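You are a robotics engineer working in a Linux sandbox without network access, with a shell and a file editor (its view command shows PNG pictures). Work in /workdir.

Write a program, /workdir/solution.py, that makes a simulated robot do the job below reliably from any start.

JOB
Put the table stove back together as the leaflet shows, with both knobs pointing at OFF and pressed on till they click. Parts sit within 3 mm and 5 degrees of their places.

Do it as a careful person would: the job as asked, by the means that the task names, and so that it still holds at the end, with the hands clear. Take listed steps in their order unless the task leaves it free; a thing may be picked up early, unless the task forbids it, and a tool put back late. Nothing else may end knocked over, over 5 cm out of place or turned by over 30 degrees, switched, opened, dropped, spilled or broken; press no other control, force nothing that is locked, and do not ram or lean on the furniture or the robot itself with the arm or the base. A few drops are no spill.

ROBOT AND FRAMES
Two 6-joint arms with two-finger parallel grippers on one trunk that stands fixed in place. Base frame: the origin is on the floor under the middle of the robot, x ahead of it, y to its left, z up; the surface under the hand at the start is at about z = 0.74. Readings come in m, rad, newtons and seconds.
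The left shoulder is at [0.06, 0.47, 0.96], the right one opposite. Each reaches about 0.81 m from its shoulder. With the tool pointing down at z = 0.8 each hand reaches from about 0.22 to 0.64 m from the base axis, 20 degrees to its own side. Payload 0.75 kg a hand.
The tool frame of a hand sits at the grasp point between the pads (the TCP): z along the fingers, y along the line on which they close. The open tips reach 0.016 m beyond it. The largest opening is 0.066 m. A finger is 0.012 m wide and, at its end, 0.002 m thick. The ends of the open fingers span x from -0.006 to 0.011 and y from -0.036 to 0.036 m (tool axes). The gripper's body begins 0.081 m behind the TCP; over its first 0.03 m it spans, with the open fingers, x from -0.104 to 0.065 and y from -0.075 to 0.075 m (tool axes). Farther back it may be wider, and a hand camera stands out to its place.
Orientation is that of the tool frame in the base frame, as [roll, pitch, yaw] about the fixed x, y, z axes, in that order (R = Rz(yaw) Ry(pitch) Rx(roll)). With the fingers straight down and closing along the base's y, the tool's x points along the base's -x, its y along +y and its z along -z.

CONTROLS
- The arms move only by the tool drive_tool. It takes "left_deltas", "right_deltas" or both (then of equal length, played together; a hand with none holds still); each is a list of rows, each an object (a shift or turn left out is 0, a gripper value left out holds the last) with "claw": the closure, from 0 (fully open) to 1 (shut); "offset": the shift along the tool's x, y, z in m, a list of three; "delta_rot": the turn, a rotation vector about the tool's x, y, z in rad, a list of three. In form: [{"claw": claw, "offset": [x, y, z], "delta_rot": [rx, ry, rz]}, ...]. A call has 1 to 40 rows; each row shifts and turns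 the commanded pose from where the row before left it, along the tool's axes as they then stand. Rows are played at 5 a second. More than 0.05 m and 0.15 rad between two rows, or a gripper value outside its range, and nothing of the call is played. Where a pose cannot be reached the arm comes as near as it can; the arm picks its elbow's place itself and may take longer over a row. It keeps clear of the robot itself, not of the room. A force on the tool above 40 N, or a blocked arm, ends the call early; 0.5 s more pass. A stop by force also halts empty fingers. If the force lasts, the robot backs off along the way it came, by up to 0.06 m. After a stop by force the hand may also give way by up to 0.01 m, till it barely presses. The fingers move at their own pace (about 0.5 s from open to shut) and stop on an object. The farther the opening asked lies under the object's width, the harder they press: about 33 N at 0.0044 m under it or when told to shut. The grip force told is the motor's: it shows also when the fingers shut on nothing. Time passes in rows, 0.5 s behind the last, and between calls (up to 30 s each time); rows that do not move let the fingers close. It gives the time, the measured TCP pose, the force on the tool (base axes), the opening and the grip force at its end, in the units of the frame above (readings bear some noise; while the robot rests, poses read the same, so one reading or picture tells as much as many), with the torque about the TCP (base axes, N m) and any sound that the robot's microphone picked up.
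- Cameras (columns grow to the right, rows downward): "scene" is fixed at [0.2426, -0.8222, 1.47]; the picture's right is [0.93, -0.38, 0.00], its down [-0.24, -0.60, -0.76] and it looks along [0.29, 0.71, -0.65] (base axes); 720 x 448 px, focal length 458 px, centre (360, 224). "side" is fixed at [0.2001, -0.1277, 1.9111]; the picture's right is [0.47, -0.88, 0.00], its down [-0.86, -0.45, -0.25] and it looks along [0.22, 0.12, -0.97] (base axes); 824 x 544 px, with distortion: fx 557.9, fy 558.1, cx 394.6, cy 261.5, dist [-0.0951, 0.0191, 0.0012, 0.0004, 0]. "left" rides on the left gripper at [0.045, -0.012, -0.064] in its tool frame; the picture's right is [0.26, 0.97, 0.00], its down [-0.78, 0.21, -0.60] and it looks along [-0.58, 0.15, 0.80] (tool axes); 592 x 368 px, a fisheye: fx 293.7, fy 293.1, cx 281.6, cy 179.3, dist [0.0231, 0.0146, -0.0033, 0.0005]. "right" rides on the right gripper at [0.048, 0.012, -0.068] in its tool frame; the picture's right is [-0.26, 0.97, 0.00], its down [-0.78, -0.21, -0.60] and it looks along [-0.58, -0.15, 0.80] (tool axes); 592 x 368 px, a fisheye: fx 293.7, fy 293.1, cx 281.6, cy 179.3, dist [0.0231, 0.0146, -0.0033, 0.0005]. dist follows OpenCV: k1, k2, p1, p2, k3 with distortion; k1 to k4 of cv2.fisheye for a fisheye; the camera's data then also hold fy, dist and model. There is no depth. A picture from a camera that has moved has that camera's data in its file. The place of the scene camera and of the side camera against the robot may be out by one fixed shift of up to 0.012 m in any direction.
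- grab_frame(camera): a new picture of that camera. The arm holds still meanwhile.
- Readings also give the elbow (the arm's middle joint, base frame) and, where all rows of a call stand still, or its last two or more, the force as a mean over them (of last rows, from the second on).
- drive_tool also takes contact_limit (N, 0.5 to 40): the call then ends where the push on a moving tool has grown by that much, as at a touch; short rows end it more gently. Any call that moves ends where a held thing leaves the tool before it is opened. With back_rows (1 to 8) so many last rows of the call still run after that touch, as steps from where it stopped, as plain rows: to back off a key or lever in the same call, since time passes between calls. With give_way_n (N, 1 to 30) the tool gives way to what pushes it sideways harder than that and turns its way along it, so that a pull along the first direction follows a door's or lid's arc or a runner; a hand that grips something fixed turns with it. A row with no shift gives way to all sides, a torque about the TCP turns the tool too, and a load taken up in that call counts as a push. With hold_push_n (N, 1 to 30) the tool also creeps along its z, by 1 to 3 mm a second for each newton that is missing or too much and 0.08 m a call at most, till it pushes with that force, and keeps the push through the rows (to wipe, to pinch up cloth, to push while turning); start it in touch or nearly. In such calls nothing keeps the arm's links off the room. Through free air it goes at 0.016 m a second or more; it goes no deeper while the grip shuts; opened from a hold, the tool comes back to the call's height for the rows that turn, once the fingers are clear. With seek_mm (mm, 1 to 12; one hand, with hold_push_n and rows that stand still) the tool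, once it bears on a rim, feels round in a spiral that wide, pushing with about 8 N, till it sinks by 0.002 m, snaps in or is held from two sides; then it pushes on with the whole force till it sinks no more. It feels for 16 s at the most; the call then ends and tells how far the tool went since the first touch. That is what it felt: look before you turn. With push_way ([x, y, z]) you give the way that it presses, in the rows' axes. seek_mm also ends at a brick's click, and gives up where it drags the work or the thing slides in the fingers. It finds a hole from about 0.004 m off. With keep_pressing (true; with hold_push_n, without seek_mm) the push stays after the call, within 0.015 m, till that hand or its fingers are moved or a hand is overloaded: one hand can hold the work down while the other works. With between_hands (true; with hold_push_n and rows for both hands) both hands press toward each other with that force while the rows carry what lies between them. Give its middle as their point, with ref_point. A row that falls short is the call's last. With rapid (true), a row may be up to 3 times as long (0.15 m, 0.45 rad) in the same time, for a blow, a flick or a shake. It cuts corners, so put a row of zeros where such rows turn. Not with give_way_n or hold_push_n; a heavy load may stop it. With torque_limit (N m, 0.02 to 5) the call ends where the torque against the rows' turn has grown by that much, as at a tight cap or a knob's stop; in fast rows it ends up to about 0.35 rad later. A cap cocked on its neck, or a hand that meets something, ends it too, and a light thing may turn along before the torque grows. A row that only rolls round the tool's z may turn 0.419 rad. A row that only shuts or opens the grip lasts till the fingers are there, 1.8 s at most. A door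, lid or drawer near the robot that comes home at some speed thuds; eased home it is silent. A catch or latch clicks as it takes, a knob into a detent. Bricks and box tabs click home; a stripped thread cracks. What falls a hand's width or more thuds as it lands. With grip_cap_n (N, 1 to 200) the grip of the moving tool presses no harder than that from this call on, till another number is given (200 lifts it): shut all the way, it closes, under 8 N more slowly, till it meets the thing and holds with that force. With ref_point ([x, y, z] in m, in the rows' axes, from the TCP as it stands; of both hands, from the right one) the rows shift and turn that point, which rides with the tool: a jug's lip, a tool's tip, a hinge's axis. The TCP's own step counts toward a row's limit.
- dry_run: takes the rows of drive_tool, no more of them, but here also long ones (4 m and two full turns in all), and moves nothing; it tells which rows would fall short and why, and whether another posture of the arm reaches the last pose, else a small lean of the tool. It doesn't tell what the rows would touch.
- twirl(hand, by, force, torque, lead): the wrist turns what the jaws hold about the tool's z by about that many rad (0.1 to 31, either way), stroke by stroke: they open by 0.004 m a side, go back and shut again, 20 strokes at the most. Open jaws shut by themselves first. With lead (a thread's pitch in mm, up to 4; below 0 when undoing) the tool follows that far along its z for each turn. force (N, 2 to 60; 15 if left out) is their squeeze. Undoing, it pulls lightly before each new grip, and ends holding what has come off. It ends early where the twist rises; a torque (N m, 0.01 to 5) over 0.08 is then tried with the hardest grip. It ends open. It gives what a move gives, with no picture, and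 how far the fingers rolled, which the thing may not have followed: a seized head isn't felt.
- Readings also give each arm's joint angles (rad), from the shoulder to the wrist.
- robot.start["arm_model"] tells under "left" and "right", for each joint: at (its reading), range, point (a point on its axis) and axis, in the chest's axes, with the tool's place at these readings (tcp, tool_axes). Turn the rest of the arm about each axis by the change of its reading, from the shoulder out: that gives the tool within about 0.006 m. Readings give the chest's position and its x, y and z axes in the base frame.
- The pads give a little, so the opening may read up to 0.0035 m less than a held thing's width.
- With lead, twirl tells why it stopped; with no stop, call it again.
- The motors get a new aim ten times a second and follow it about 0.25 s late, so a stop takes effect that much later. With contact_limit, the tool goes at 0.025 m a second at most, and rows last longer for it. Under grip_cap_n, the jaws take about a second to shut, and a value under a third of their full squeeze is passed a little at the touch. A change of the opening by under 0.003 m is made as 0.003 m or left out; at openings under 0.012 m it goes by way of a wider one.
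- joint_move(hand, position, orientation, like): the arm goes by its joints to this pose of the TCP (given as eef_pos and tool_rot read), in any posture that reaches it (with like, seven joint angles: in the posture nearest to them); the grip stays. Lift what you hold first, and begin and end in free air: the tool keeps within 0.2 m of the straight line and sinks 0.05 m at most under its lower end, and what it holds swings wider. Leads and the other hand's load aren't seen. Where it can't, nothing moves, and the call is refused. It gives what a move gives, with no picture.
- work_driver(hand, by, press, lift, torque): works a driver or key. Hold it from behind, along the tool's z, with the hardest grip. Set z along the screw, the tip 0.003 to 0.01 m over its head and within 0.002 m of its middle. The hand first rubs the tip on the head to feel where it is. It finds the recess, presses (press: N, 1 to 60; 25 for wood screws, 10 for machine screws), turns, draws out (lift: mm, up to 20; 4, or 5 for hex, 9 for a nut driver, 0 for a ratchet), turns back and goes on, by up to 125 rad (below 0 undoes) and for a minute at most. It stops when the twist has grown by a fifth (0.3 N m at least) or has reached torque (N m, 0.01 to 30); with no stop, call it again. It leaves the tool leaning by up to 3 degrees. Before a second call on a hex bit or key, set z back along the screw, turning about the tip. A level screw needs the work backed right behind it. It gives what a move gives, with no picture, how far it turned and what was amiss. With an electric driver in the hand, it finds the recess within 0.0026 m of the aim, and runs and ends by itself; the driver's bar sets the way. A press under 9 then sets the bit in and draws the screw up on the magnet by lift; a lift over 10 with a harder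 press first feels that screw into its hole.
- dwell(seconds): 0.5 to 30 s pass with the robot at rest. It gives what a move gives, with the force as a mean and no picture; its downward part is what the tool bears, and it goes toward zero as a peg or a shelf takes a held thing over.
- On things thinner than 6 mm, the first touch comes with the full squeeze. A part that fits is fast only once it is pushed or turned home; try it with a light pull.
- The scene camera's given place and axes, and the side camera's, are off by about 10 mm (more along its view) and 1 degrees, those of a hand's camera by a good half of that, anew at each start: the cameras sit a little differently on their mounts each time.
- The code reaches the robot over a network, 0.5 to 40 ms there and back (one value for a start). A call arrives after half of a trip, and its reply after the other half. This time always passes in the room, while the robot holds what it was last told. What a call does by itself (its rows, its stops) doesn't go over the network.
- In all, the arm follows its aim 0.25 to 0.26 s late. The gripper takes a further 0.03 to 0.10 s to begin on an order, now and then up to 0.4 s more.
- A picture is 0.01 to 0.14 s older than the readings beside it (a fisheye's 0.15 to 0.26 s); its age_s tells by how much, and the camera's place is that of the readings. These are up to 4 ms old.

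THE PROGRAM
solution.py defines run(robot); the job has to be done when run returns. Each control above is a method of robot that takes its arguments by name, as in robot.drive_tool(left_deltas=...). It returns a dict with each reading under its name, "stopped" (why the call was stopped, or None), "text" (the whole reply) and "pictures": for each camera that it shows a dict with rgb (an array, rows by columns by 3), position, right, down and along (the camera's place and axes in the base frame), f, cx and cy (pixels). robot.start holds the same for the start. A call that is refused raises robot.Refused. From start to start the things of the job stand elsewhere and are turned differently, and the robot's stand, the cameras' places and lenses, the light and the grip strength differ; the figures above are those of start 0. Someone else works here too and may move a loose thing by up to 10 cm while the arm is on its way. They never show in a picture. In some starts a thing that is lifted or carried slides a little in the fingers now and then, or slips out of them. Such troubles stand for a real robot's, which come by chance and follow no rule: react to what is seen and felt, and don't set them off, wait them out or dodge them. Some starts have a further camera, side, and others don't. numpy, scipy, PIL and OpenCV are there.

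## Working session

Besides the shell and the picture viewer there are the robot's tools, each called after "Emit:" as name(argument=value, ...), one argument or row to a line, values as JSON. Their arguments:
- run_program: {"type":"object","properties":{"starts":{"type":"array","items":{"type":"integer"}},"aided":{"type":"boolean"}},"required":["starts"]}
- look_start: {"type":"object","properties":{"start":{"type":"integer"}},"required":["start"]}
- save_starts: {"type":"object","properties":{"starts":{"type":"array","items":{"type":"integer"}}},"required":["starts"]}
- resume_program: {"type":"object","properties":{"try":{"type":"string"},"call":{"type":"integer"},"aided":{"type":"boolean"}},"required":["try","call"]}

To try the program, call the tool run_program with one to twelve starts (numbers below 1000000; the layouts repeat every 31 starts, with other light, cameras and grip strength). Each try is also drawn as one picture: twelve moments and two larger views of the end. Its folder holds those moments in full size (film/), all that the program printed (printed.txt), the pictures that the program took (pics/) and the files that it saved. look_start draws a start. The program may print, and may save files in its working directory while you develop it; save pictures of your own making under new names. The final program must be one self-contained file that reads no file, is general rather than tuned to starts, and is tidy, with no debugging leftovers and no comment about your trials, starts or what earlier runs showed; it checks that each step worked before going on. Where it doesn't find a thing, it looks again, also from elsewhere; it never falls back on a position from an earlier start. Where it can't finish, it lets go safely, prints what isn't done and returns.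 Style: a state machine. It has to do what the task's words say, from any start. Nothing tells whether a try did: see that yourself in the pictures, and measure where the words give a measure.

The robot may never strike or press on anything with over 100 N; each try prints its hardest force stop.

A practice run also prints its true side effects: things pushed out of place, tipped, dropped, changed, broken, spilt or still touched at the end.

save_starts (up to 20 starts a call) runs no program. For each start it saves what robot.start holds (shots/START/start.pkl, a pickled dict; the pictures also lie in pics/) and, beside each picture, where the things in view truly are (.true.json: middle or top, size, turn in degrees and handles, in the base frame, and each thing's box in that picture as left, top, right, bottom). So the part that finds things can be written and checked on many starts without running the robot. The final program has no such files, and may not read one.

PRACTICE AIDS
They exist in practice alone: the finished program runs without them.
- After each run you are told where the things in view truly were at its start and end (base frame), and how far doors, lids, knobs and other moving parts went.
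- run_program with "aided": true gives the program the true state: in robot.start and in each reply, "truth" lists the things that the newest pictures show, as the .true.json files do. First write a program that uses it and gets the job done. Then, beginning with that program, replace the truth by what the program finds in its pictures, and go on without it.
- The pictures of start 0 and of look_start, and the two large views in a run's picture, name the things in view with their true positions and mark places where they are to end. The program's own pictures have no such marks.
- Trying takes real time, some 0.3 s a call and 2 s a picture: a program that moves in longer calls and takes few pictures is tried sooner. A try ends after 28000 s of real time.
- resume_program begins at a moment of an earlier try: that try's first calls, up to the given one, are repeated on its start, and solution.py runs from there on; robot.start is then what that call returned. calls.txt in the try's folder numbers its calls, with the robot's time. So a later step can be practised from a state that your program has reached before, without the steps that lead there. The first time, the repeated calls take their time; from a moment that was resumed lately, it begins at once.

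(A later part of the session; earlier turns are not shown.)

```bash
cd /workdir/dev; cat p7*.py
```

```text
# ---------------------------------------------------------------------------
# Finding the stove, and the arms' errors from pictures of it
# ---------------------------------------------------------------------------

def search_stove(view, shape, guess, reach, turn):
    """The best fit of the stove within that reach and turn of a guess."""
    step = max(0.005, reach / 30)
    places = grid(guess, span(reach, step), span(reach, step), yaws=span(turn, 2.5 * DEG))
    outline = [column[::2] for column in shape.outline(view, guess)]
    starts = peaks(places, view.scan(outline, places, 4), 5, 0.012)
    fits = [fit([view], shape, place, 0.03, 0.07, (16, 12, 9, 7, 5, 3, 2, 2)) for place in starts]
    return max(fits, key=lambda found: found.met, default=Fit(guess))


def level_stove(views, shape, guesses):
    """The level stove, near one of the guesses, that suits the views best."""
    fits = [fit(views, shape, pose([*guess[:2, 3], STOVE_Z], rot_z(yaw_of(guess))), (0.01, 0.01, 0.0002),
                (0.0002, 0.0002, 0.03), (8, 6, 4, 3, 2)) for guess in guesses]
    best = max(fits, key=lambda found: found.met * (found.quality > 0.55))
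    return best.place if best.quality > 0.55 else guesses[0]


def calibrate(arms, sightings, stove):
    """Sets the arms' errors so that all sightings (arm, joints, stove from the camera, its information)
    agree on one level stove, and gives that stove."""
    size = len(ERROR_SIZES)
    state = np.concatenate([arm.errors for arm in arms] + [stove[:2, 3], [yaw_of(stove)]])
    stiffness = np.concatenate([1 / ERROR_SIZES ** 2 for _ in arms] + [np.zeros(3)])

    def adopt(values):
        for k, arm in enumerate(arms):
            arm.set_errors(values[k * size:(k + 1) * size])
        place = pose([*values[-3:-1], STOVE_Z], rot_z(values[-1]))
        return place, np.array([difference(place, arm.tool_at(joints) @ arm.mount @ seen)
                                for arm, joints, seen, _ in sightings])

    floor = np.diag([0.0004 ** 2] * 3 + [0.001 ** 2] * 3)
    weights = np.array([np.linalg.inv(0.5 * np.linalg.inv(sighting[3] + np.eye(6)) + floor) for sighting in sightings])
    trust = np.ones(len(sightings))
    for _ in range(5):
        misses = adopt(state)[1]
        gains = np.stack([adopt(state + 1e-6 * e)[1] - misses for e in np.eye(len(state))], -1) / 1e-6
        weighted = gains.swapaxes(1, 2) @ weights * trust[:, None, None]
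        state = state - np.linalg.solve((weighted @ gains).sum(0) + np.diag(stiffness + 1e-6),
                                        (weighted @ misses[..., None]).sum(0)[:, 0] + stiffness * state)
        stove, misses = adopt(state)
        squares = np.einsum('ni,nij,nj->n', misses, weights, misses)
        trust = 1 / (1 + squares / 40)
    return stove


# ---------------------------------------------------------------------------
# Finding the parts
# ---------------------------------------------------------------------------

def likely_places(views, shape, guesses, reach, step, rises=(0,)):
    """Places round the guesses, with their quick scores in the views."""
    places, scores = [], []
    for guess in guesses:
        places.append(grid(guess, span(reach, step), span(reach, step), rises))
        scores.append(np.zeros(len(places[-1])))
        for view in views:
            blur = min(max(round(0.6 * step * view.focal[0] / norm(guess[:3, 3] - view.camera[:3, 3])), 1.5), 4)
            outline = shape.outline(view, guess)
            outline = [column[::1 + len(column) // 70] for column in outline]
            scores[-1] += np.maximum(view.scan(outline, places[-1], blur), 0) * view.tint(shape, places[-1])
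    return np.concatenate(places), np.concatenate(scores)


def best_fit(views, shape, guesses, reach, step, rises=(0,), shift=0.004, turn=0.08):
    """The best fit of the shape within that reach of one of the guesses."""
    places, scores = likely_places(views, shape, guesses, reach, step, rises)
    each = len(places) // len(guesses)
    tops = sorted((first + scores[first:first + each].argmax() for first in range(0, len(places), each)),
                  key=lambda k: -scores[k])
    starts = list(places[tops[:3]]) + peaks(places, scores, 3, 2 * step)[1:]
    tilt = min(turn, shape.most_tilt)
    fits = [fit(views, shape, start, shift, (tilt, tilt, turn), (7, 5, 4, 3, 2, 2)) for start in starts]
    for found in fits:
        found.score *= np.mean([view.tint(shape, found.place[None]) for view in views])
    strains = [8 * abs(found.place[2, 3] - start[2, 3]) + 0.2 * norm(found.place[:3, 2] - start[:3, 2])
               for found, start in zip(fits, starts)]
    return fits[np.argmax([found.score - strain for found, strain in zip(fits, strains)])]


def ground(stove, point):
    """The spot under a point, on the stove or else between table and board."""
    x, y, _ = apply(inverse(stove), point)
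    return np.array([*point[:2], STOVE_Z if abs(x) < 0.13 and abs(y) < 0.235 else (TABLE_Z + BOARD_Z) / 2])


def seeing(views, kind, place):
    """The views that show most of a part at that place, the nearest first."""
    hull = apply(place, kind.hull)
    distances = [norm(view.camera[:3, 3] - place[:3, 3]) for view in views]
    return [views[k] for k in np.argsort(distances)
            if distances[k] < 0.42 and views[k].sees(views[k].project(hull)).mean() > 0.5][:3]


def sightings(views, kind, stove):
    """The fits of a kind of part on and round the stove, wherever the views may show one."""
    tile, found = 0.06, []
    spots = [ground(stove, place[:3, 3]) for place in grid(stove, span(0.6, tile), span(0.6, tile))]
    spots = [spot for spot in spots if min(norm((spot - shoulder)[:2]) for shoulder in SHOULDERS.values()) < 0.82
             and 0.18 < spot[0] and abs(apply(inverse(stove), spot)[1]) < 0.62]
    for view in views:
        guesses = [pose(spot) for spot in spots if seeing([view], kind, pose(spot))]
        if not guesses:
            continue
        for seed in peaks(*likely_places([view], kind.shape, guesses, tile / 2, 0.004), 3, 1.2 * kind.radius):
            if all(norm((seed[:3, 3] - other.place[:3, 3])[:2]) > 0.012 or other.score < 0.6 for other in found):
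                postures, around = kind.postures(seed[:3, 3]), 0.021 if len(kind.tilts) > 1 else 0.009
                first = best_fit([view], kind.shape, postures, around, 0.003, turn=0.15)
                if first.score > 0.4 and (kind.family != 'cap' or view.faces(first.place) > 0.3):
                    found.append(closer_fit(seeing(views, kind, first.place) or [view], kind, stove, first.place))
    return found


def closer_fit(views, kind, stove, guess):
    """The best fit of a part close to a guess, resting in whichever way."""
    spot, upturned = ground(stove, apply(guess, kind.middle)), kind.family == 'cap' and tilt_of(guess) > 90 * DEG
    guesses = [guess] + ([kind.resting(spot, rot_y(math.pi))] if upturned else kind.postures(spot))
    found = best_fit(views, kind.shape, guesses, 0.008, 0.002, (-0.003, 0.003), 0.005, 0.12)
    if kind is SUPPORT:
        turned = [found.place @ pose(axes=rot_z(yaw)) for yaw in np.arange(0, kind.repeat, 2 * DEG)]
        found = max(found, best_fit(views, kind.shape, turned, 0, 0.002), key=lambda found: found.score)
    return found


def convinces(view, kind, found):
    """Whether the fit in a close view can be trusted. A knob has to show its pointer."""
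    return found.score > 0.33 and found.quality > 0.5 and (
        kind is not KNOB or fit([view], pointer_shape(), found.place, 0.0005, 0.01, (2,)).met > 8)


def leaning_fit(views, kind, stove, point):
    """The best fit of a part that has fallen near the point and leans: a cap on anything, a wide part on the stove."""
    if kind.family == 'cap':
        headings, tilts, reach = np.arange(0, 360, 30) * DEG, np.array([15, 45, 60, 75]) * DEG, 0.1
    else:
        x, y, _ = apply(inverse(stove), point)
        point, outward = apply(stove, [x, math.copysign(0.27, y), 0]), yaw_of(stove) + math.copysign(90 * DEG, y)
        headings, tilts, reach = outward + span(45 * DEG, 15 * DEG), np.arange(15, 56, 5) * DEG, 0.04
    guesses = kind.postures(ground(stove, point), list(itertools.product(headings, tilts)))
    guesses = [guess for guess in guesses if max(view.faces(guess) for view in views) > 0.3]
    return closer_fit(views, kind, stove, best_fit(views, kind.shape, guesses, reach, 0.004, turn=0.15).place)


def fit_in_bowl(views, kind, stove):
    """The best fit of a cap that lies in a bowl beside the burner, by the edges that it shows either way up."""
    guesses = []
    for well, heading in itertools.product(WELLS.values(), np.arange(0, 360, 20) * DEG):
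        floor = apply(stove, [*np.array(well) * MM, BOWL.seat + BOWL_WALL[0, 0]])
        guesses += kind.postures(floor - (kind.radius + 0.018) * rot_z(heading)[:, 0], [(heading, 20 * DEG)])
    found = best_fit(views, kind.shape, guesses @ CAP_OVER, 0.006, 0.002, (-0.003, 0.002), turn=0.15)
    found.place = found.place @ CAP_OVER
    return found


def side_up(view, kind, found):
    """The fit, but upside down for a cap that shows the rim of its spigot: a sharp edge on much of a circle."""
    if kind.family != 'cap' or tilt_of(found.place) > 90 * DEG:
        return found
    over, spokes = found.place @ CAP_OVER, np.array([rot_z(k * math.pi / 48)[:, 0] for k in range(96)])
    face = np.zeros(view.clear.shape, np.uint8)
    border = view.project(apply(over, (kind.radius - 0.0025) * spokes + 0.0065 * UP))
    cv2.fillConvexPoly(face, np.rint(border).astype(np.int32), 1)
    shades = np.where(face & view.clear, np.log(view.image.mean(-1) + 10), np.nan).astype(np.float32)
    across = span(2, 0.5)
    rings = (11.7 + across[:, None, None]) * MM * spokes
    pixels = view.project(carried(grid(over, span(0.004, 0.0005), span(0.004, 0.0005)), rings.reshape(-1, 3)))
    arcs = cv2.remap(shades, pixels.astype(np.float32), None, cv2.INTER_LINEAR).reshape(-1, len(across), 12, 8).mean(-1)
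    smooth = np.vander(across, 3)
    sharpness = np.nan_to_num((arcs - smooth @ np.linalg.pinv(smooth) @ arcs).std(1))
    note(f'  spigot {np.sort(sharpness)[:, 7].max() * 100:.2f}')  #dbg
    return fit([view], kind.shape, over, 0.002, 0.05, (3, 2)) if np.sort(sharpness)[:, 7].max() > 0.02 else found


def fit_in_hand(view, kind, tool, held):
    """The best fit of a held part, which may have slid down, swung or shifted along the pads since it was seen."""
    expected, best, most = tool @ inverse(held), None, -math.inf
    swings, turn = ((0,), 0.015) if kind.family in ('cap', 'knob') else ((0, -8, 8, -18, 18), 0.035)
    droops, shift, doubt = ((0, -5, 5), 0.002, 5) if kind is BOWL else ((0,), 0.0013, 10)
    asides = {BOWL: (0, -5, 5, -10, 10), KNOB: (0, -4, 4)}.get(kind, (0,))
    for slide, swung, droop, aside in itertools.product((0, 3, 6, 10), swings, droops, asides):
        slip = pose(PAD + [aside * MM, 0, 0], rot_x(droop * DEG) @ rot_y(swung * DEG)) @ pose(-PAD)
        start = shifted(tool @ slip @ inverse(held), -slide * MM * UP)
        found = fit([view], kind.shape, start, shift, turn, (7, 5, 3, 2))
        step = difference(expected @ pose(kind.middle), found.place @ pose(kind.middle))
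        worth = found.score - doubt * norm(step[:3]) - 0.25 * norm(step[3:5])
        if worth > most:
            best, most = found, worth
    return best


def bowl_offset(view, part, stove):
    """How far a bowl in its well is from the jet's axis, or None where the view does not show both."""
    def near(shape, place, rise, turn):
        return max((fit([view], shape, start, (0.003, 0.003, rise), turn, (5, 4, 3, 2, 2))
                    for start in grid(place, span(0.002, 0.002), span(0.002, 0.002))), key=lambda found: found.met)

    bowl = near(BOWL.shape, part.seat(stove), 0.0015, 0.002)
    jet = near(jet_shape(part.side), pose(bowl.place[:3, 3] - BOWL.seat * UP), 1e-5, 1e-5)
    note(f'  bowl q{bowl.quality:.2f}/{bowl.met} jet q{jet.quality:.2f}/{jet.met}', (bowl.place[:3, 3] - jet.place[:3, 3])[:2] * 1000, (jet.place[:3, 3] + BOWL.seat * UP - part.seat(stove)[:3, 3]) * 1000, true_of(JOB[0], view, BOWL, part.seat(stove))); keep(view, BOWL, bowl.place, 'bowl')  #dbg
    if bowl.quality > 0.5 and jet.quality > 0.5 and jet.met > 7:
        return (bowl.place[:3, 3] - jet.place[:3, 3]) * [1, 1, 0]
    return None


def overlap(kind, place, other):
    """Whether a part of that kind at that place would stand where another part stands."""
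    if other.place is None or other.seated and kind.family != other.kind.family:
        return False
    apart = norm((apply(place, kind.middle) - apply(other.place, other.kind.middle))[:2])
    if SUPPORT in (kind, other.kind) and min(kind.radius, other.kind.radius) < 0.04:
        return False
    return apart < 0.7 * (kind.radius + other.kind.radius)
```

```bash
cd /workdir/dev; cat p8*.py
```

```text
# ---------------------------------------------------------------------------
# The job, as a state machine: each state is a method that returns the next
# ---------------------------------------------------------------------------

# Looks: the aim in the stove's frame (mm) on the left side, heading and lean (degrees), distance (mm)
CALIBRATION_LOOKS = [(-60, 60, -20, 0, 300), (-45, 80, -60, 20, 240), (-35, 80, 5, 30, 220), (-20, 110, -95, 25, 320),
                     (-110, 60, -10, 15, 340)]
SURVEY_LOOKS = [(-195, 50, -30, 5, 250), (-200, 170, 10, 0, 250), (-200, 290, -10, 0, 270), (-140, 420, 0, 0, 320),
                (70, 420, 0, 10, 310)]
STOVE_LOOKS = [(10, 120, -30, 15, 230), (-80, 45, -30, 15, 210)]
SLACK = np.array([0.9, 0.9, 1.5, 25, 25, 30]) * 0.001
NO_LOAD = np.zeros((0, 3))
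FIRM_TOUCH = 15
MOST_TRIES, MOST_TROUBLES = 8, 40


class Hindered(Exception):
    """A move could not be made."""


class Job:
    def __init__(self, robot):
        self.robot, self.room = robot, Room()
        self.arms = [Arm(robot, name) for name in SHOULDERS]
        self.part = self.plan = self.arm = None
        self.held = self.taken_at = self.target = None
        self.stove_doubted = self.stove_checked = False
        self.troubles = self.inspections = 0

    def run(self):
        state = self.calibrate
        while state:
            note(state.__name__, self.part)  #dbg
            try:
                state = state()
            except (Hindered, self.robot.Refused) as trouble:
                print(f'{self.part or "looking"}: {trouble}')
                note('  TROUBLE', trouble)  #dbg
                self.troubles += 1
                if state == self.finish:
                    return
                if self.troubles > MOST_TROUBLES:
                    state = self.finish
                else:
                    state = self.let_down if state == self.put_back else self.recover

    # -- Moving and looking

    def travel(self, arm, target):
        """Takes a hand to the target through free air, with the other hand at its home."""
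        other = self.arms[1 - self.arms.index(arm)]
        if target is not arm.home and norm(other.tool[:3, 3] - other.home[:3, 3]) > 0.03:
            self.travel(other, other.home)
        holding = arm is self.arm and self.held is not None
        route = self.room.route(arm, target, apply(inverse(self.held), self.part.kind.hull) if holding else NO_LOAD)
        if route is None:
            raise Hindered('no clear way')
        for joints in route:
            if abs(joints - arm.joints).max() > 0.04 and not arm.sweep(joints):
                raise Hindered(arm.reply['stopped'])
        self.glide(arm, target)

    @staticmethod
    def glide(arm, target, pace=0.012):
        if not arm.glide(target, pace):
            raise Hindered(arm.reply['stopped'] or 'out of reach')

    def look_at(self, arm, aim, heading, lean, distance):
        """A view of a point, or None where the arm cannot get one."""
        tool = self.room.gaze(arm, aim, heading, lean, distance)
        if tool is None:
            return None
        self.travel(arm, tool)
        return arm.look()

    def look_round(self, arm, looks, height):
        side = 1 if arm.name == 'left' else -1
        for x, y, heading, lean, distance in looks:
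            aim = apply(self.room.stove, [x * MM, side * y * MM, height - STOVE_Z])
            view = self.look_at(arm, aim, side * heading * DEG, lean * DEG, distance * MM)
            if view:
                yield view

    def nearest_arm(self, point):
        return min(self.arms, key=lambda arm: norm(point - SHOULDERS[arm.name]))

    def stove_shape(self):
        return stove_shape([part.side for part in self.room.parts if part.kind is BOWL and part.seated])

    def covers(self):
        return [(part.kind.shape, part.place) for part in self.room.parts if part.seated and part.kind is not BOWL]

    def offset_in(self, view, near):
        """By how much the view shows the stove, near a point, away from where it is known to be."""
        stove = self.room.stove
        view.covers += self.covers()
        found = fit([view], self.stove_shape(), stove, 0.0013, 0.004)
        offset = apply(found.place @ inverse(stove), near) - near
        note(f'  stove q{found.quality:.2f}/{found.met}', offset * 1000); keep(view, None, found.place, 'stove')  #dbg
        self.stove_doubted = found.quality < 0.6 or norm(offset) > 0.003
        return offset if found.quality > 0.55 else np.zeros(3)

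    def adopt(self, fits, wanted):
        """Gives the best of the fits (kind, fit) to those of the wanted parts that have no place yet."""
        for kind, found in sorted(fits, key=lambda pair: -pair[1].score):
            part = next((part for part in wanted if part.kind is kind and part.place is None), None)
            if part is None:
                continue
            failed_there = sum(norm(found.place[:3, 3] - spot) < 0.02 for spot, _ in part.failures)
            if found.score < 0.53 + 0.06 * failed_there - 0.015 * part.tries:
                continue
            rivals = [other for other in self.room.parts if overlap(kind, found.place, other)]
            if all(not other.seated and other not in wanted and other.score < found.score + 0.03 for other in rivals):
                for other in rivals:
                    other.place = None
                part.place, part.score = found.place, found.score
                note_fit(self, part, found, 'adopt')  #dbg
        for left, right in zip(self.room.parts[::2], self.room.parts[1::2]):
            if left.kind is right.kind and not left.seated and not right.seated:
                aside = [0 if part.place is None else apply(inverse(self.room.stove), part.place[:3, 3])[1]
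                         for part in (left, right)]
                if aside[0] < aside[1]:
                    left.place, right.place, left.score, right.score = right.place, left.place, right.score, left.score

    def holds(self):
        low, high = self.part.kind.widths
        return low < self.arm.opening < high

    def look_at_load(self):
        """Measures how the part sits in the fingers, and gives the view."""
        kind, view, tool = self.part.kind, self.arm.look(), self.arm.tool
        if not self.holds():
            raise Hindered('it slipped out')
        found = fit_in_hand(view, kind, tool, self.held)
        note(f'  load w {self.arm.opening*1000:.1f} q{found.quality:.2f}/{found.met}', difference(inverse(self.held) @ pose(kind.middle), inverse(tool) @ found.place @ pose(kind.middle))[:5] * 1000, true_of(self, view, kind, found.place)); keep(view, kind, found.place, 'load')  #dbg
        if found.quality > 0.5:
            self.held = inverse(found.place) @ tool
        view.covers = [(kind.shape, tool @ inverse(self.held))]
        return view

    def lift_height(self):
        """How far the part has to rise from where it lay to be free of what stands beside it."""
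        hull = apply(shifted(self.taken_at, 0.035 * UP) @ inverse(self.held), self.part.kind.hull)
        return 0.095 if self.part.kind is BOWL or self.room.gaps(hull, self.part) < 0.008 else 0.035

    # -- States

    def calibrate(self):
        """Finds the stove, and from pictures of it how far arms and cameras are from their readings."""
        shape, seen = stove_shape(), []

        def sight(arm, view, reach, turn):
            found = search_stove(view, shape, self.room.stove, reach, turn)
            note('  stove', arm.name, f'{found.quality:.2f}/{found.met}', quiet=True)  #dbg
            if found.quality > 0.6 and found.met > 60:
                seen.append((arm, view.joints, inverse(view.camera) @ found.place, found.information))
                self.room.stove = calibrate(self.arms, seen, found.place if len(seen) == 1 else self.room.stove)

        views = {arm: [arm.view_of(self.robot.start)] for arm in self.arms}
        for arm in self.arms:
            arm.find_mount(views[arm])
            sight(arm, views[arm][0], 0.2, 15 * DEG)
        for arm in self.arms:
            for k, look in enumerate(CALIBRATION_LOOKS):
                arm.grip(0.033 if k in (0, 2) else FULL_OPENING)
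                for view in self.look_round(arm, [look], STOVE_Z if seen else STOVE_Z + 0.08):
                    views[arm].append(view)
                    if k in (0, 4):
                        arm.find_mount(views[arm])
                    sight(arm, view, *((0.05, 7 * DEG) if seen else (0.2, 15 * DEG)))
        if min(sum(sighting[0] is arm for sighting in seen) for arm in self.arms) < 2:
            print('the stove was not found')
            return self.finish
        self.room.stove_known = True
        return self.survey

    def survey(self):
        """Finds the loose parts."""
        views = [view for arm in reversed(self.arms) for view in self.look_round(arm, SURVEY_LOOKS, BOARD_Z)]
        stove, parts = self.room.stove, self.room.parts
        kinds = list({part.kind: None for part in parts})
        self.adopt([(kind, found) for kind in kinds for found in sightings(views, kind, stove)], parts)
        return self.choose

    def check_stove(self):
        """Finds the stove anew with a free hand's camera, in case it has been moved."""
        holding, shape, old = self.held is not None, self.stove_shape(), self.room.stove
        arm = next(arm for arm in self.arms if (arm is self.arm) != holding)
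        arm.grip(FULL_OPENING)
        views = list(self.look_round(arm, CALIBRATION_LOOKS[2:], STOVE_Z))
        for view in views:
            view.covers = self.covers()
        guesses = [old] + [search_stove(view, shape, old, 0.11, 15 * DEG).place for view in views]
        stove = level_stove(views, shape, guesses)
        note('  stove now', difference(old, stove) * 1000)  #dbg
        self.stove_doubted, self.stove_checked = False, True
        if abs(apply(inverse(old) @ stove, STOVE_CORNERS) - STOVE_CORNERS).max() > 0.0035:
            self.room.move_stove(stove)
            self.plan.goal = stove @ inverse(old) @ self.plan.goal
            if not holding:
                self.part.place, self.part.seated = None, False
        return self.carry if holding else self.choose

    def choose(self):
        """Takes up the first step of the leaflet that is not done."""
        self.part = next((part for part in self.room.parts if not (part.seated and part.centred)), None)
        if self.part is None:
            return self.inspect if self.inspections < 3 else self.finish
        self.part.tries += 1
        if self.part.seated:
            self.part.centred = self.part.tries > MOST_TRIES
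            return self.check_bowl
        if self.part.tries > MOST_TRIES:
            return self.finish
        return self.find if self.part.place is None else self.approach

    def find(self):
        """Looks for the part: first where it was last seen, then all over the table."""
        part, stove = self.part, self.room.stove
        own = next(arm for arm in self.arms if arm.name == part.side)

        def looks():
            if part.last_seen is not None:
                arm = self.nearest_arm(part.last_seen)
                arm.grip(FULL_OPENING)
                spot = ground(stove, part.last_seen)
                x, y, _ = spot - SHOULDERS[arm.name]
                for turn in (-35, 35):
                    yield self.look_at(arm, spot, math.atan2(y, x) + turn * DEG, 10 * DEG, 0.25)
            for arm in sorted(self.arms, key=lambda arm: arm is not own):
                arm.grip(FULL_OPENING)
                yield from self.look_round(arm, SURVEY_LOOKS, BOARD_Z)
                yield from self.look_round(arm, STOVE_LOOKS, STOVE_Z)

        views = []
        for view in filter(None, looks()):
            views.append(view)
            if len(views) >= 2:
                fits = sightings(views[-2:], part.kind, stove)
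                fits.append(best_fit(views[-2:], part.kind.shape, [part.seat(stove)], 0.006, 0.002, (-0.002, 0.002)))
                if len(views) == 2 and part.last_seen is not None and part.kind.family in ('bowl', 'cap', 'support'):
                    fits.append(leaning_fit(views, part.kind, stove, part.last_seen))
                if part.kind.family == 'cap':
                    fits.append(fit_in_bowl(views[-2:], part.kind, stove))
                self.adopt([(part.kind, found) for found in fits], [part])
                if part.place is not None:
                    part.judge(stove)
                    return self.choose if part.seated else self.approach
        return self.choose

    def approach(self):
        """Brings a hand before the part and looks at it from there, till plan and picture agree."""
        part, near = self.part, None
        if part.kind is BOWL and norm((part.place - part.seat(self.room.stove))[:3, 3]) < 0.025:
            return self.slide_bowl
        for _ in range(4):
            self.plan = plan = self.room.plan(self.arms, part, near)
            if plan is None:
                note('  NO PLAN')  #dbg
                break
            arm, tool, part.last_seen = plan.arm, plan.start @ plan.take, apply(part.place, part.kind.middle)
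            note(f'  plan {arm.name} cost {plan.cost:.2f} lean {tilt_of(-tool)/DEG:.0f}>{tilt_of(-plan.goal@plan.give)/DEG:.0f} final {plan.final}')  #dbg
            if near is not None and arm is self.arm and (abs(difference(near, tool)) < [0.02] * 3 + [0.3] * 3).all():
                return self.take
            self.arm, near = arm, tool
            arm.grip(part.kind.opening)
            before, top = tool @ pose([0, 0, -0.035]), apply(part.place, part.kind.hull)[:, 2].max()
            self.travel(arm, shifted(before, max(top + 0.038 - before[2, 3], 0.012) * UP))
            view = arm.look()
            view.covers = self.covers()
            found = side_up(view, part.kind, closer_fit([view], part.kind, self.room.stove, part.place))
            note_fit(self, part, found, 'pre')  #dbg
            if not convinces(view, part.kind, found):
                part.failures.append((part.place[:3, 3], tool))
                break
            part.place = found.place
        part.place = None
        return self.choose

    def take(self):
        """Closes the fingers on the part and lifts it."""
        part, plan, arm = self.part, self.plan, self.arm
        tool = plan.start @ plan.take
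        part.failures.append((part.place[:3, 3], tool))
        self.glide(arm, tool @ BACK)
        arm.settle(tool @ BACK, PAD, 1.4 * SLACK, 4)
        self.glide(arm, tool, 0.005)
        if norm(arm.miss(tool, PAD, arm.joints)[:3]) > 0.008:
            raise Hindered('the fingers met something')
        arm.settle(tool, PAD, 1.3 * SLACK, 5)
        miss = arm.miss(tool, PAD, arm.joints)[:3] * 1000  #dbg
        arm.grip(0)
        note(f'  closed {arm.opening*1000:.1f} {arm.squeeze:.0f}', miss)  #dbg
        if not self.holds():
            raise Hindered('the grip missed')
        part.failures.pop()
        step = difference(plan.take @ pose(PAD), inverse(plan.start) @ arm.tool @ pose(PAD))
        as_met = nudged(plan.hold @ pose(PAD), step * [1, 0, 1, 0, 1, 0]) @ pose(-PAD)
        self.held = plan.hold if part.kind is BOWL else as_met
        self.taken_at, self.stove_checked, arm.sounds = arm.tool, False, ''
        if part.kind is KNOB and part.sits(self.room.stove):
            return self.press
        way_out, part.place, part.clicked = self.room.way_out(part), None, False
        self.glide(arm, shifted(arm.tool, way_out), 0.003)
        self.glide(arm, shifted(arm.tool, self.lift_height() * UP), 0.008)
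        self.look_at_load()
        return self.carry

    def carry(self):
        """Carries the part to above its goal, and measures part and goal in one picture."""
        kind, plan, arm = self.part.kind, self.plan, self.arm
        tool = plan.goal @ (plan.give if kind is BOWL else self.held)
        lowest = apply(tool @ inverse(self.held), kind.hull)[:, 2].min()
        self.travel(arm, shifted(tool, (plan.mouth + 0.018 - lowest) * UP))
        self.target = shifted(plan.goal, self.offset_in(self.look_at_load(), plan.goal[:3, 3]))
        if self.stove_doubted and not self.stove_checked:
            return self.check_stove
        return self.lay_bowl if kind is BOWL else self.set_down

    def lay_bowl(self):
        """Lands the far edge of the hanging bowl behind the well, and lowers the near edge."""
        arm = self.arm
        tool = self.target @ self.plan.give
        hanging, pads = tool @ inverse(self.held), apply(tool, PAD)
        level = pose(pads, swing(hanging[:3, 2], UP)) @ pose(-pads) @ hanging
        onward = unit((level[:3, 3] - pads) * [1, 1, 0])
        far, goal = BOWL.radius * onward - BOWL.seat * UP, self.target[:3, 3] - 0.002 * onward
        landing = shifted(tool, goal + far - apply(hanging @ inverse(level), level[:3, 3] + far))
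        ending = shifted(tool, goal - level[:3, 3] + 0.018 * UP)
        self.glide(arm, shifted(landing, 0.008 * UP), 0.008)
        arm.settle(shifted(landing, 0.008 * UP), PAD, 2 * SLACK, 3)
        self.glide(arm, landing, 0.004)
        self.glide(arm, ending, 0.005)
        arm.settle(ending, PAD, 2 * SLACK, 2)
        note('  end miss', arm.miss(ending, PAD, arm.joints)[:3] * 1000, f'w {arm.opening*1000:.1f}', 'far', self.room.stove[:3, :3].T @ onward)  #dbg
        self.part.place, self.held = self.target, None
        o = f'  release F {arm.force}'  #dbg
        arm.grip(0.026)
        o += f' {arm.force}'  #dbg
        self.glide(arm, shifted(arm.tool, 0.002 * UP - 0.014 * onward), 0.003)
        note(o, arm.force)  #dbg
        return self.withdraw

    def set_down(self):
        """Lowers the part to its goal; where it stands on a rim, feels for the hole."""
        kind, plan, arm = self.part.kind, self.plan, self.arm
        tool, foot = self.target @ self.held, inverse(self.held)[:3, 3]
        over = shifted(tool, (plan.mouth + 0.003 - plan.goal[2, 3]) * UP)
        self.glide(arm, over, 0.005)
        arm.settle(over, foot, SLACK)
        o = f'  down {arm.miss(over, foot, arm.joints)[:3]*1000}'  #dbg

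        def height():
            return -arm.miss(tool, foot, arm.joints)[2]

        stalls = 0
        while height() > 0.0025 and stalls < 2:
            before = height()
            self.glide(arm, shifted(tool, max(before - 0.005, 0.0005) * UP), 0.002)
            stalls = stalls + (2 if arm.force[2] > FIRM_TOUCH else 1) if before - height() < 0.001 else 0
            m = arm.miss(tool, foot, arm.joints) * -1000; o += f' ({m[0]:.1f},{m[1]:.1f},{m[2]:.1f})F{arm.force[2]:.0f}'  #dbg
        note(o)  #dbg
        standing = 0.008 if kind is KNOB else 0.0045
        if height() > standing and plan.final and kind is not SUPPORT:
            arm.seek(8)
            note('  sought', arm.miss(tool, foot, arm.joints)[:3] * -1000, arm.force)  #dbg
        if not self.holds():
            raise Hindered('it slipped out')
        if height() > standing:
            return self.lift_off
        if kind is KNOB and plan.final:
            return self.press
        if arm.force[2] < FIRM_TOUCH:
            arm.settle(shifted(tool, (max(height(), 0) + 0.0005) * UP), foot, SLACK * [1, 1, 1.3, 1, 1, 1], 6)
        note('  rest', arm.miss(tool, foot, arm.joints)[:3] * -1000)  #dbg
        return self.let_go

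    def press(self):
        """Presses the knob on till it clicks."""
        arm, part, strain = self.arm, self.part, 0
        while True:
            part.clicked |= 'snap' in arm.sounds or 'click' in arm.sounds
            if part.clicked or strain > 0.045 or arm.force[2] > 31:
                break
            before = arm.tool
            self.glide(arm, shifted(before, -0.004 * UP), 0.003)
            strain += max(0.004 - (before[2, 3] - arm.tool[2, 3]), 0.001)
        note('  press', arm.force, f'{strain * 1000:.0f}', part.clicked)  #dbg
        self.glide(arm, shifted(arm.tool, strain * UP), 0.004)
        return self.let_go if part.clicked else self.lift_off

    def lift_off(self):
        """Lifts a part that has not gone home, to aim it anew or, now and then, to take it anew."""
        self.glide(self.arm, shifted(self.arm.tool, 0.018 * UP), 0.004)
        self.part.tries += 1
        return self.carry if self.part.tries % 4 else self.put_back

    def let_go(self):
        self.part.place, self.held = self.arm.tool @ inverse(self.held), None
        self.arm.grip(self.part.kind.opening)
        return self.withdraw

    def withdraw(self):
        """Draws the hand back, and sees whether the part sits in its place."""
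        part, stove, arm = self.part, self.room.stove, self.arm
        part.last_seen = part.place[:3, 3]
        self.glide(arm, shifted(arm.tool @ pose([0, 0, -0.012]), 0.008 * UP), 0.004)
        self.glide(arm, shifted(arm.tool @ pose([0, 0, -0.025]), 0.012 * UP), 0.008)
        arm.grip(FULL_OPENING)
        view = arm.look()
        guesses = [part.place, pose(part.seat(stove)[:3, 3], self.plan.goal[:3, :3])][:1 + self.plan.final]
        found = best_fit([view], part.kind.shape, guesses, 0.006, 0.0015, (-0.002, 0.002), 0.003, 0.05)
        found = side_up(view, part.kind, found)
        trusted = convinces(view, part.kind, found)
        view.covers = [(part.kind.shape, found.place)] * (part.kind is not BOWL)
        part.seated = part.kind is BOWL
        found.place = shifted(found.place, -self.offset_in(view, part.last_seen))
        note_after(self, view, found)  #dbg
        part.place, part.score = found.place if trusted else None, found.score
        part.judge(stove)
        if part.kind is BOWL and not part.seated:
            part.place = None
        return self.check_stove if self.stove_doubted else self.choose

    def slide_bowl(self):
        """Presses on the raised side of a bowl that is wedged in its well, and slides it home."""
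        part, seat = self.part, self.part.seat(self.room.stove)
        self.arm = arm = self.nearest_arm(seat[:3, 3])
        flange = 0.070 * unit((part.place - seat)[:3, 3] * [1, 1, 0]) + BOWL.height * UP
        end = seat[:3, 3] + flange
        tools = pokes(arm, end)
        tool = tools[self.room.hand_cost(arm, tools, part).argmin()]
        start = shifted(tool, part.place[:3, 3] + swing(UP, part.place[:3, 2]) @ flange - end)
        note('  slide', (part.place - seat)[:3, 3] * 1000, (start - tool)[:3, 3] * 1000, f'lean {tilt_of(-tool)/DEG:.0f}')  #dbg
        arm.grip(0)
        self.travel(arm, shifted(start, 0.03 * UP))
        self.glide(arm, shifted(start, 0.004 * UP), 0.006)
        arm.settle(shifted(start, 0.004 * UP), PAD, 2 * SLACK, 3)
        self.glide(arm, shifted(start, -0.005 * UP), 0.002)
        note('  slid', arm.miss(start, PAD, arm.joints)[:3] * -1000, arm.force)  #dbg
        self.glide(arm, shifted(tool, -0.002 * UP), 0.002)
        note('  slid', arm.miss(tool, PAD, arm.joints)[:3] * -1000, arm.force)  #dbg
        self.glide(arm, shifted(arm.tool, 0.03 * UP), 0.006)
        part.place, part.last_seen = None, end - flange
        return self.choose

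    def check_bowl(self):
        """The bowl has play in its well: sees whether it has to be pushed to the middle."""
        part, stove = self.part, self.room.stove
        jet = part.seat(stove)[:3, 3] - BOWL.seat * UP
        self.arm = arm = self.nearest_arm(jet)
        arm.grip(FULL_OPENING)
        x, y, _ = jet - SHOULDERS[arm.name]
        views = (self.look_at(arm, jet, math.atan2(y, x) + turn * DEG, 20 * DEG, 0.17) for turn in (0, 35, -35))
        offsets = (bowl_offset(view, part, stove) for view in views if view)
        offset = next((offset for offset in offsets if offset is not None), None)
        if offset is not None and norm(offset) > 0.0015 and len(part.pushes) < MOST_TRIES:
            push = self.room.push(arm, part, offset)
            if push:
                part.pushes.append(push)
                return self.push_bowl
        if offset is None or norm(offset) > 0.003:
            print(f'the {part} may lie off the middle of its well')
        part.centred = True
        return self.choose

    def push_bowl(self):
        """Pushes the bowl from inside with the shut fingers: farther after a short push, less after a long one."""
        part, arm = self.part, self.arm
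        seat, (way, tool) = part.seat(self.room.stove), part.pushes[-1]
        aim = 0.0008 * sum(first @ second for (first, _), (second, _) in zip(part.pushes, part.pushes[1:])) - 0.0009
        arm.grip(0)
        self.travel(arm, shifted(tool, 0.03 * UP - 0.012 * way))
        self.glide(arm, shifted(tool, -0.012 * way), 0.008)
        arm.settle(shifted(tool, -0.009 * way), PAD, 2 * SLACK, 3)
        o = f'  pushing {aim * 1000:.1f}'  #dbg
        for step in range(8):
            short = aim - driven_to(arm.tool, seat, way)
            o += f' {driven_to(arm.tool, seat, way) * 1000:.1f}'  #dbg
            if short < 0.0011:
                break
            self.glide(arm, shifted(tool, (aim - 0.35 * min(short, 0.009) + 0.0004 * step) * way), 0.002)
        note(o, arm.miss(tool, PAD, arm.joints)[:3] * -1000)  #dbg
        self.glide(arm, shifted(tool, -0.012 * way), 0.005)
        self.glide(arm, shifted(tool, 0.03 * UP - 0.012 * way), 0.008)
        return self.check_bowl

    def recover(self):
        """After a hindered move or a lost grip: frees the hand, and has the part looked for anew."""
        if self.held is not None and self.holds():
            return self.put_back
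        if self.held is not None:
            self.part.last_seen, self.held = apply(self.arm.tool, PAD), None
        for arm in self.arms:
            if arm.tool[2, 3] < 0.9:
                if self.part and arm.opening > 0.0005:
                    arm.grip(max(arm.opening, self.part.kind.opening))
                arm.glide(shifted(arm.tool @ pose([0, 0, -0.02]), 0.03 * UP), 0.008)
        if self.part is None:
            return self.survey if self.room.stove_known else self.calibrate
        if not self.part.seated:
            self.part.place = None
        return self.choose

    def put_back(self):
        """Takes the part back to where it came from."""
        self.glide(self.arm, shifted(self.arm.tool, 0.02 * UP), 0.005)
        self.travel(self.arm, shifted(self.taken_at, self.lift_height() * UP))
        return self.let_down

    def let_down(self):
        """Lowers the part till it is borne, and opens the fingers."""
        arm = self.arm
        for _ in range(60):
            before = arm.tool
            if not arm.glide(shifted(before, -0.006 * UP), 0.004) or arm.force[2] > 9 or before[2, 3] < TABLE_Z + 0.02:
                break
        self.part.last_seen, self.held = apply(arm.tool, PAD), None
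        return self.recover

    def inspect(self):
        """Looks the stove over, and has whatever is no longer in its place done again."""
        self.inspections += 1
        for arm in self.arms:
            arm.grip(FULL_OPENING)
            views = list(self.look_round(arm, STOVE_LOOKS, STOVE_Z))
            for part in self.room.parts[4:]:
                shown = seeing(views, part.kind, part.place) if part.side == arm.name else []
                if shown:
                    found = best_fit(shown, part.kind.shape, [part.place], 0.004, 0.002, shift=0.003, turn=0.04)
                    note_fit(self, part, found, 'inspect')  #dbg
                    part.place = found.place if found.score > 0.25 else None
                    if not part.sits(self.room.stove, 0.006):
                        part.seated, part.place = False, None
        return self.finish if all(part.seated for part in self.room.parts) else self.choose

    def finish(self):
        """Tells what is not done, lets go, and takes the hands away."""
        for part in self.room.parts:
            if not part.seated:
                print(f'not done: the {part} is not in its place')
        if self.held is not None:
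            self.let_down()
            self.recover()
        for arm in self.arms:
            self.travel(arm, arm.home)


def run(robot):
    Job(robot).run()
```

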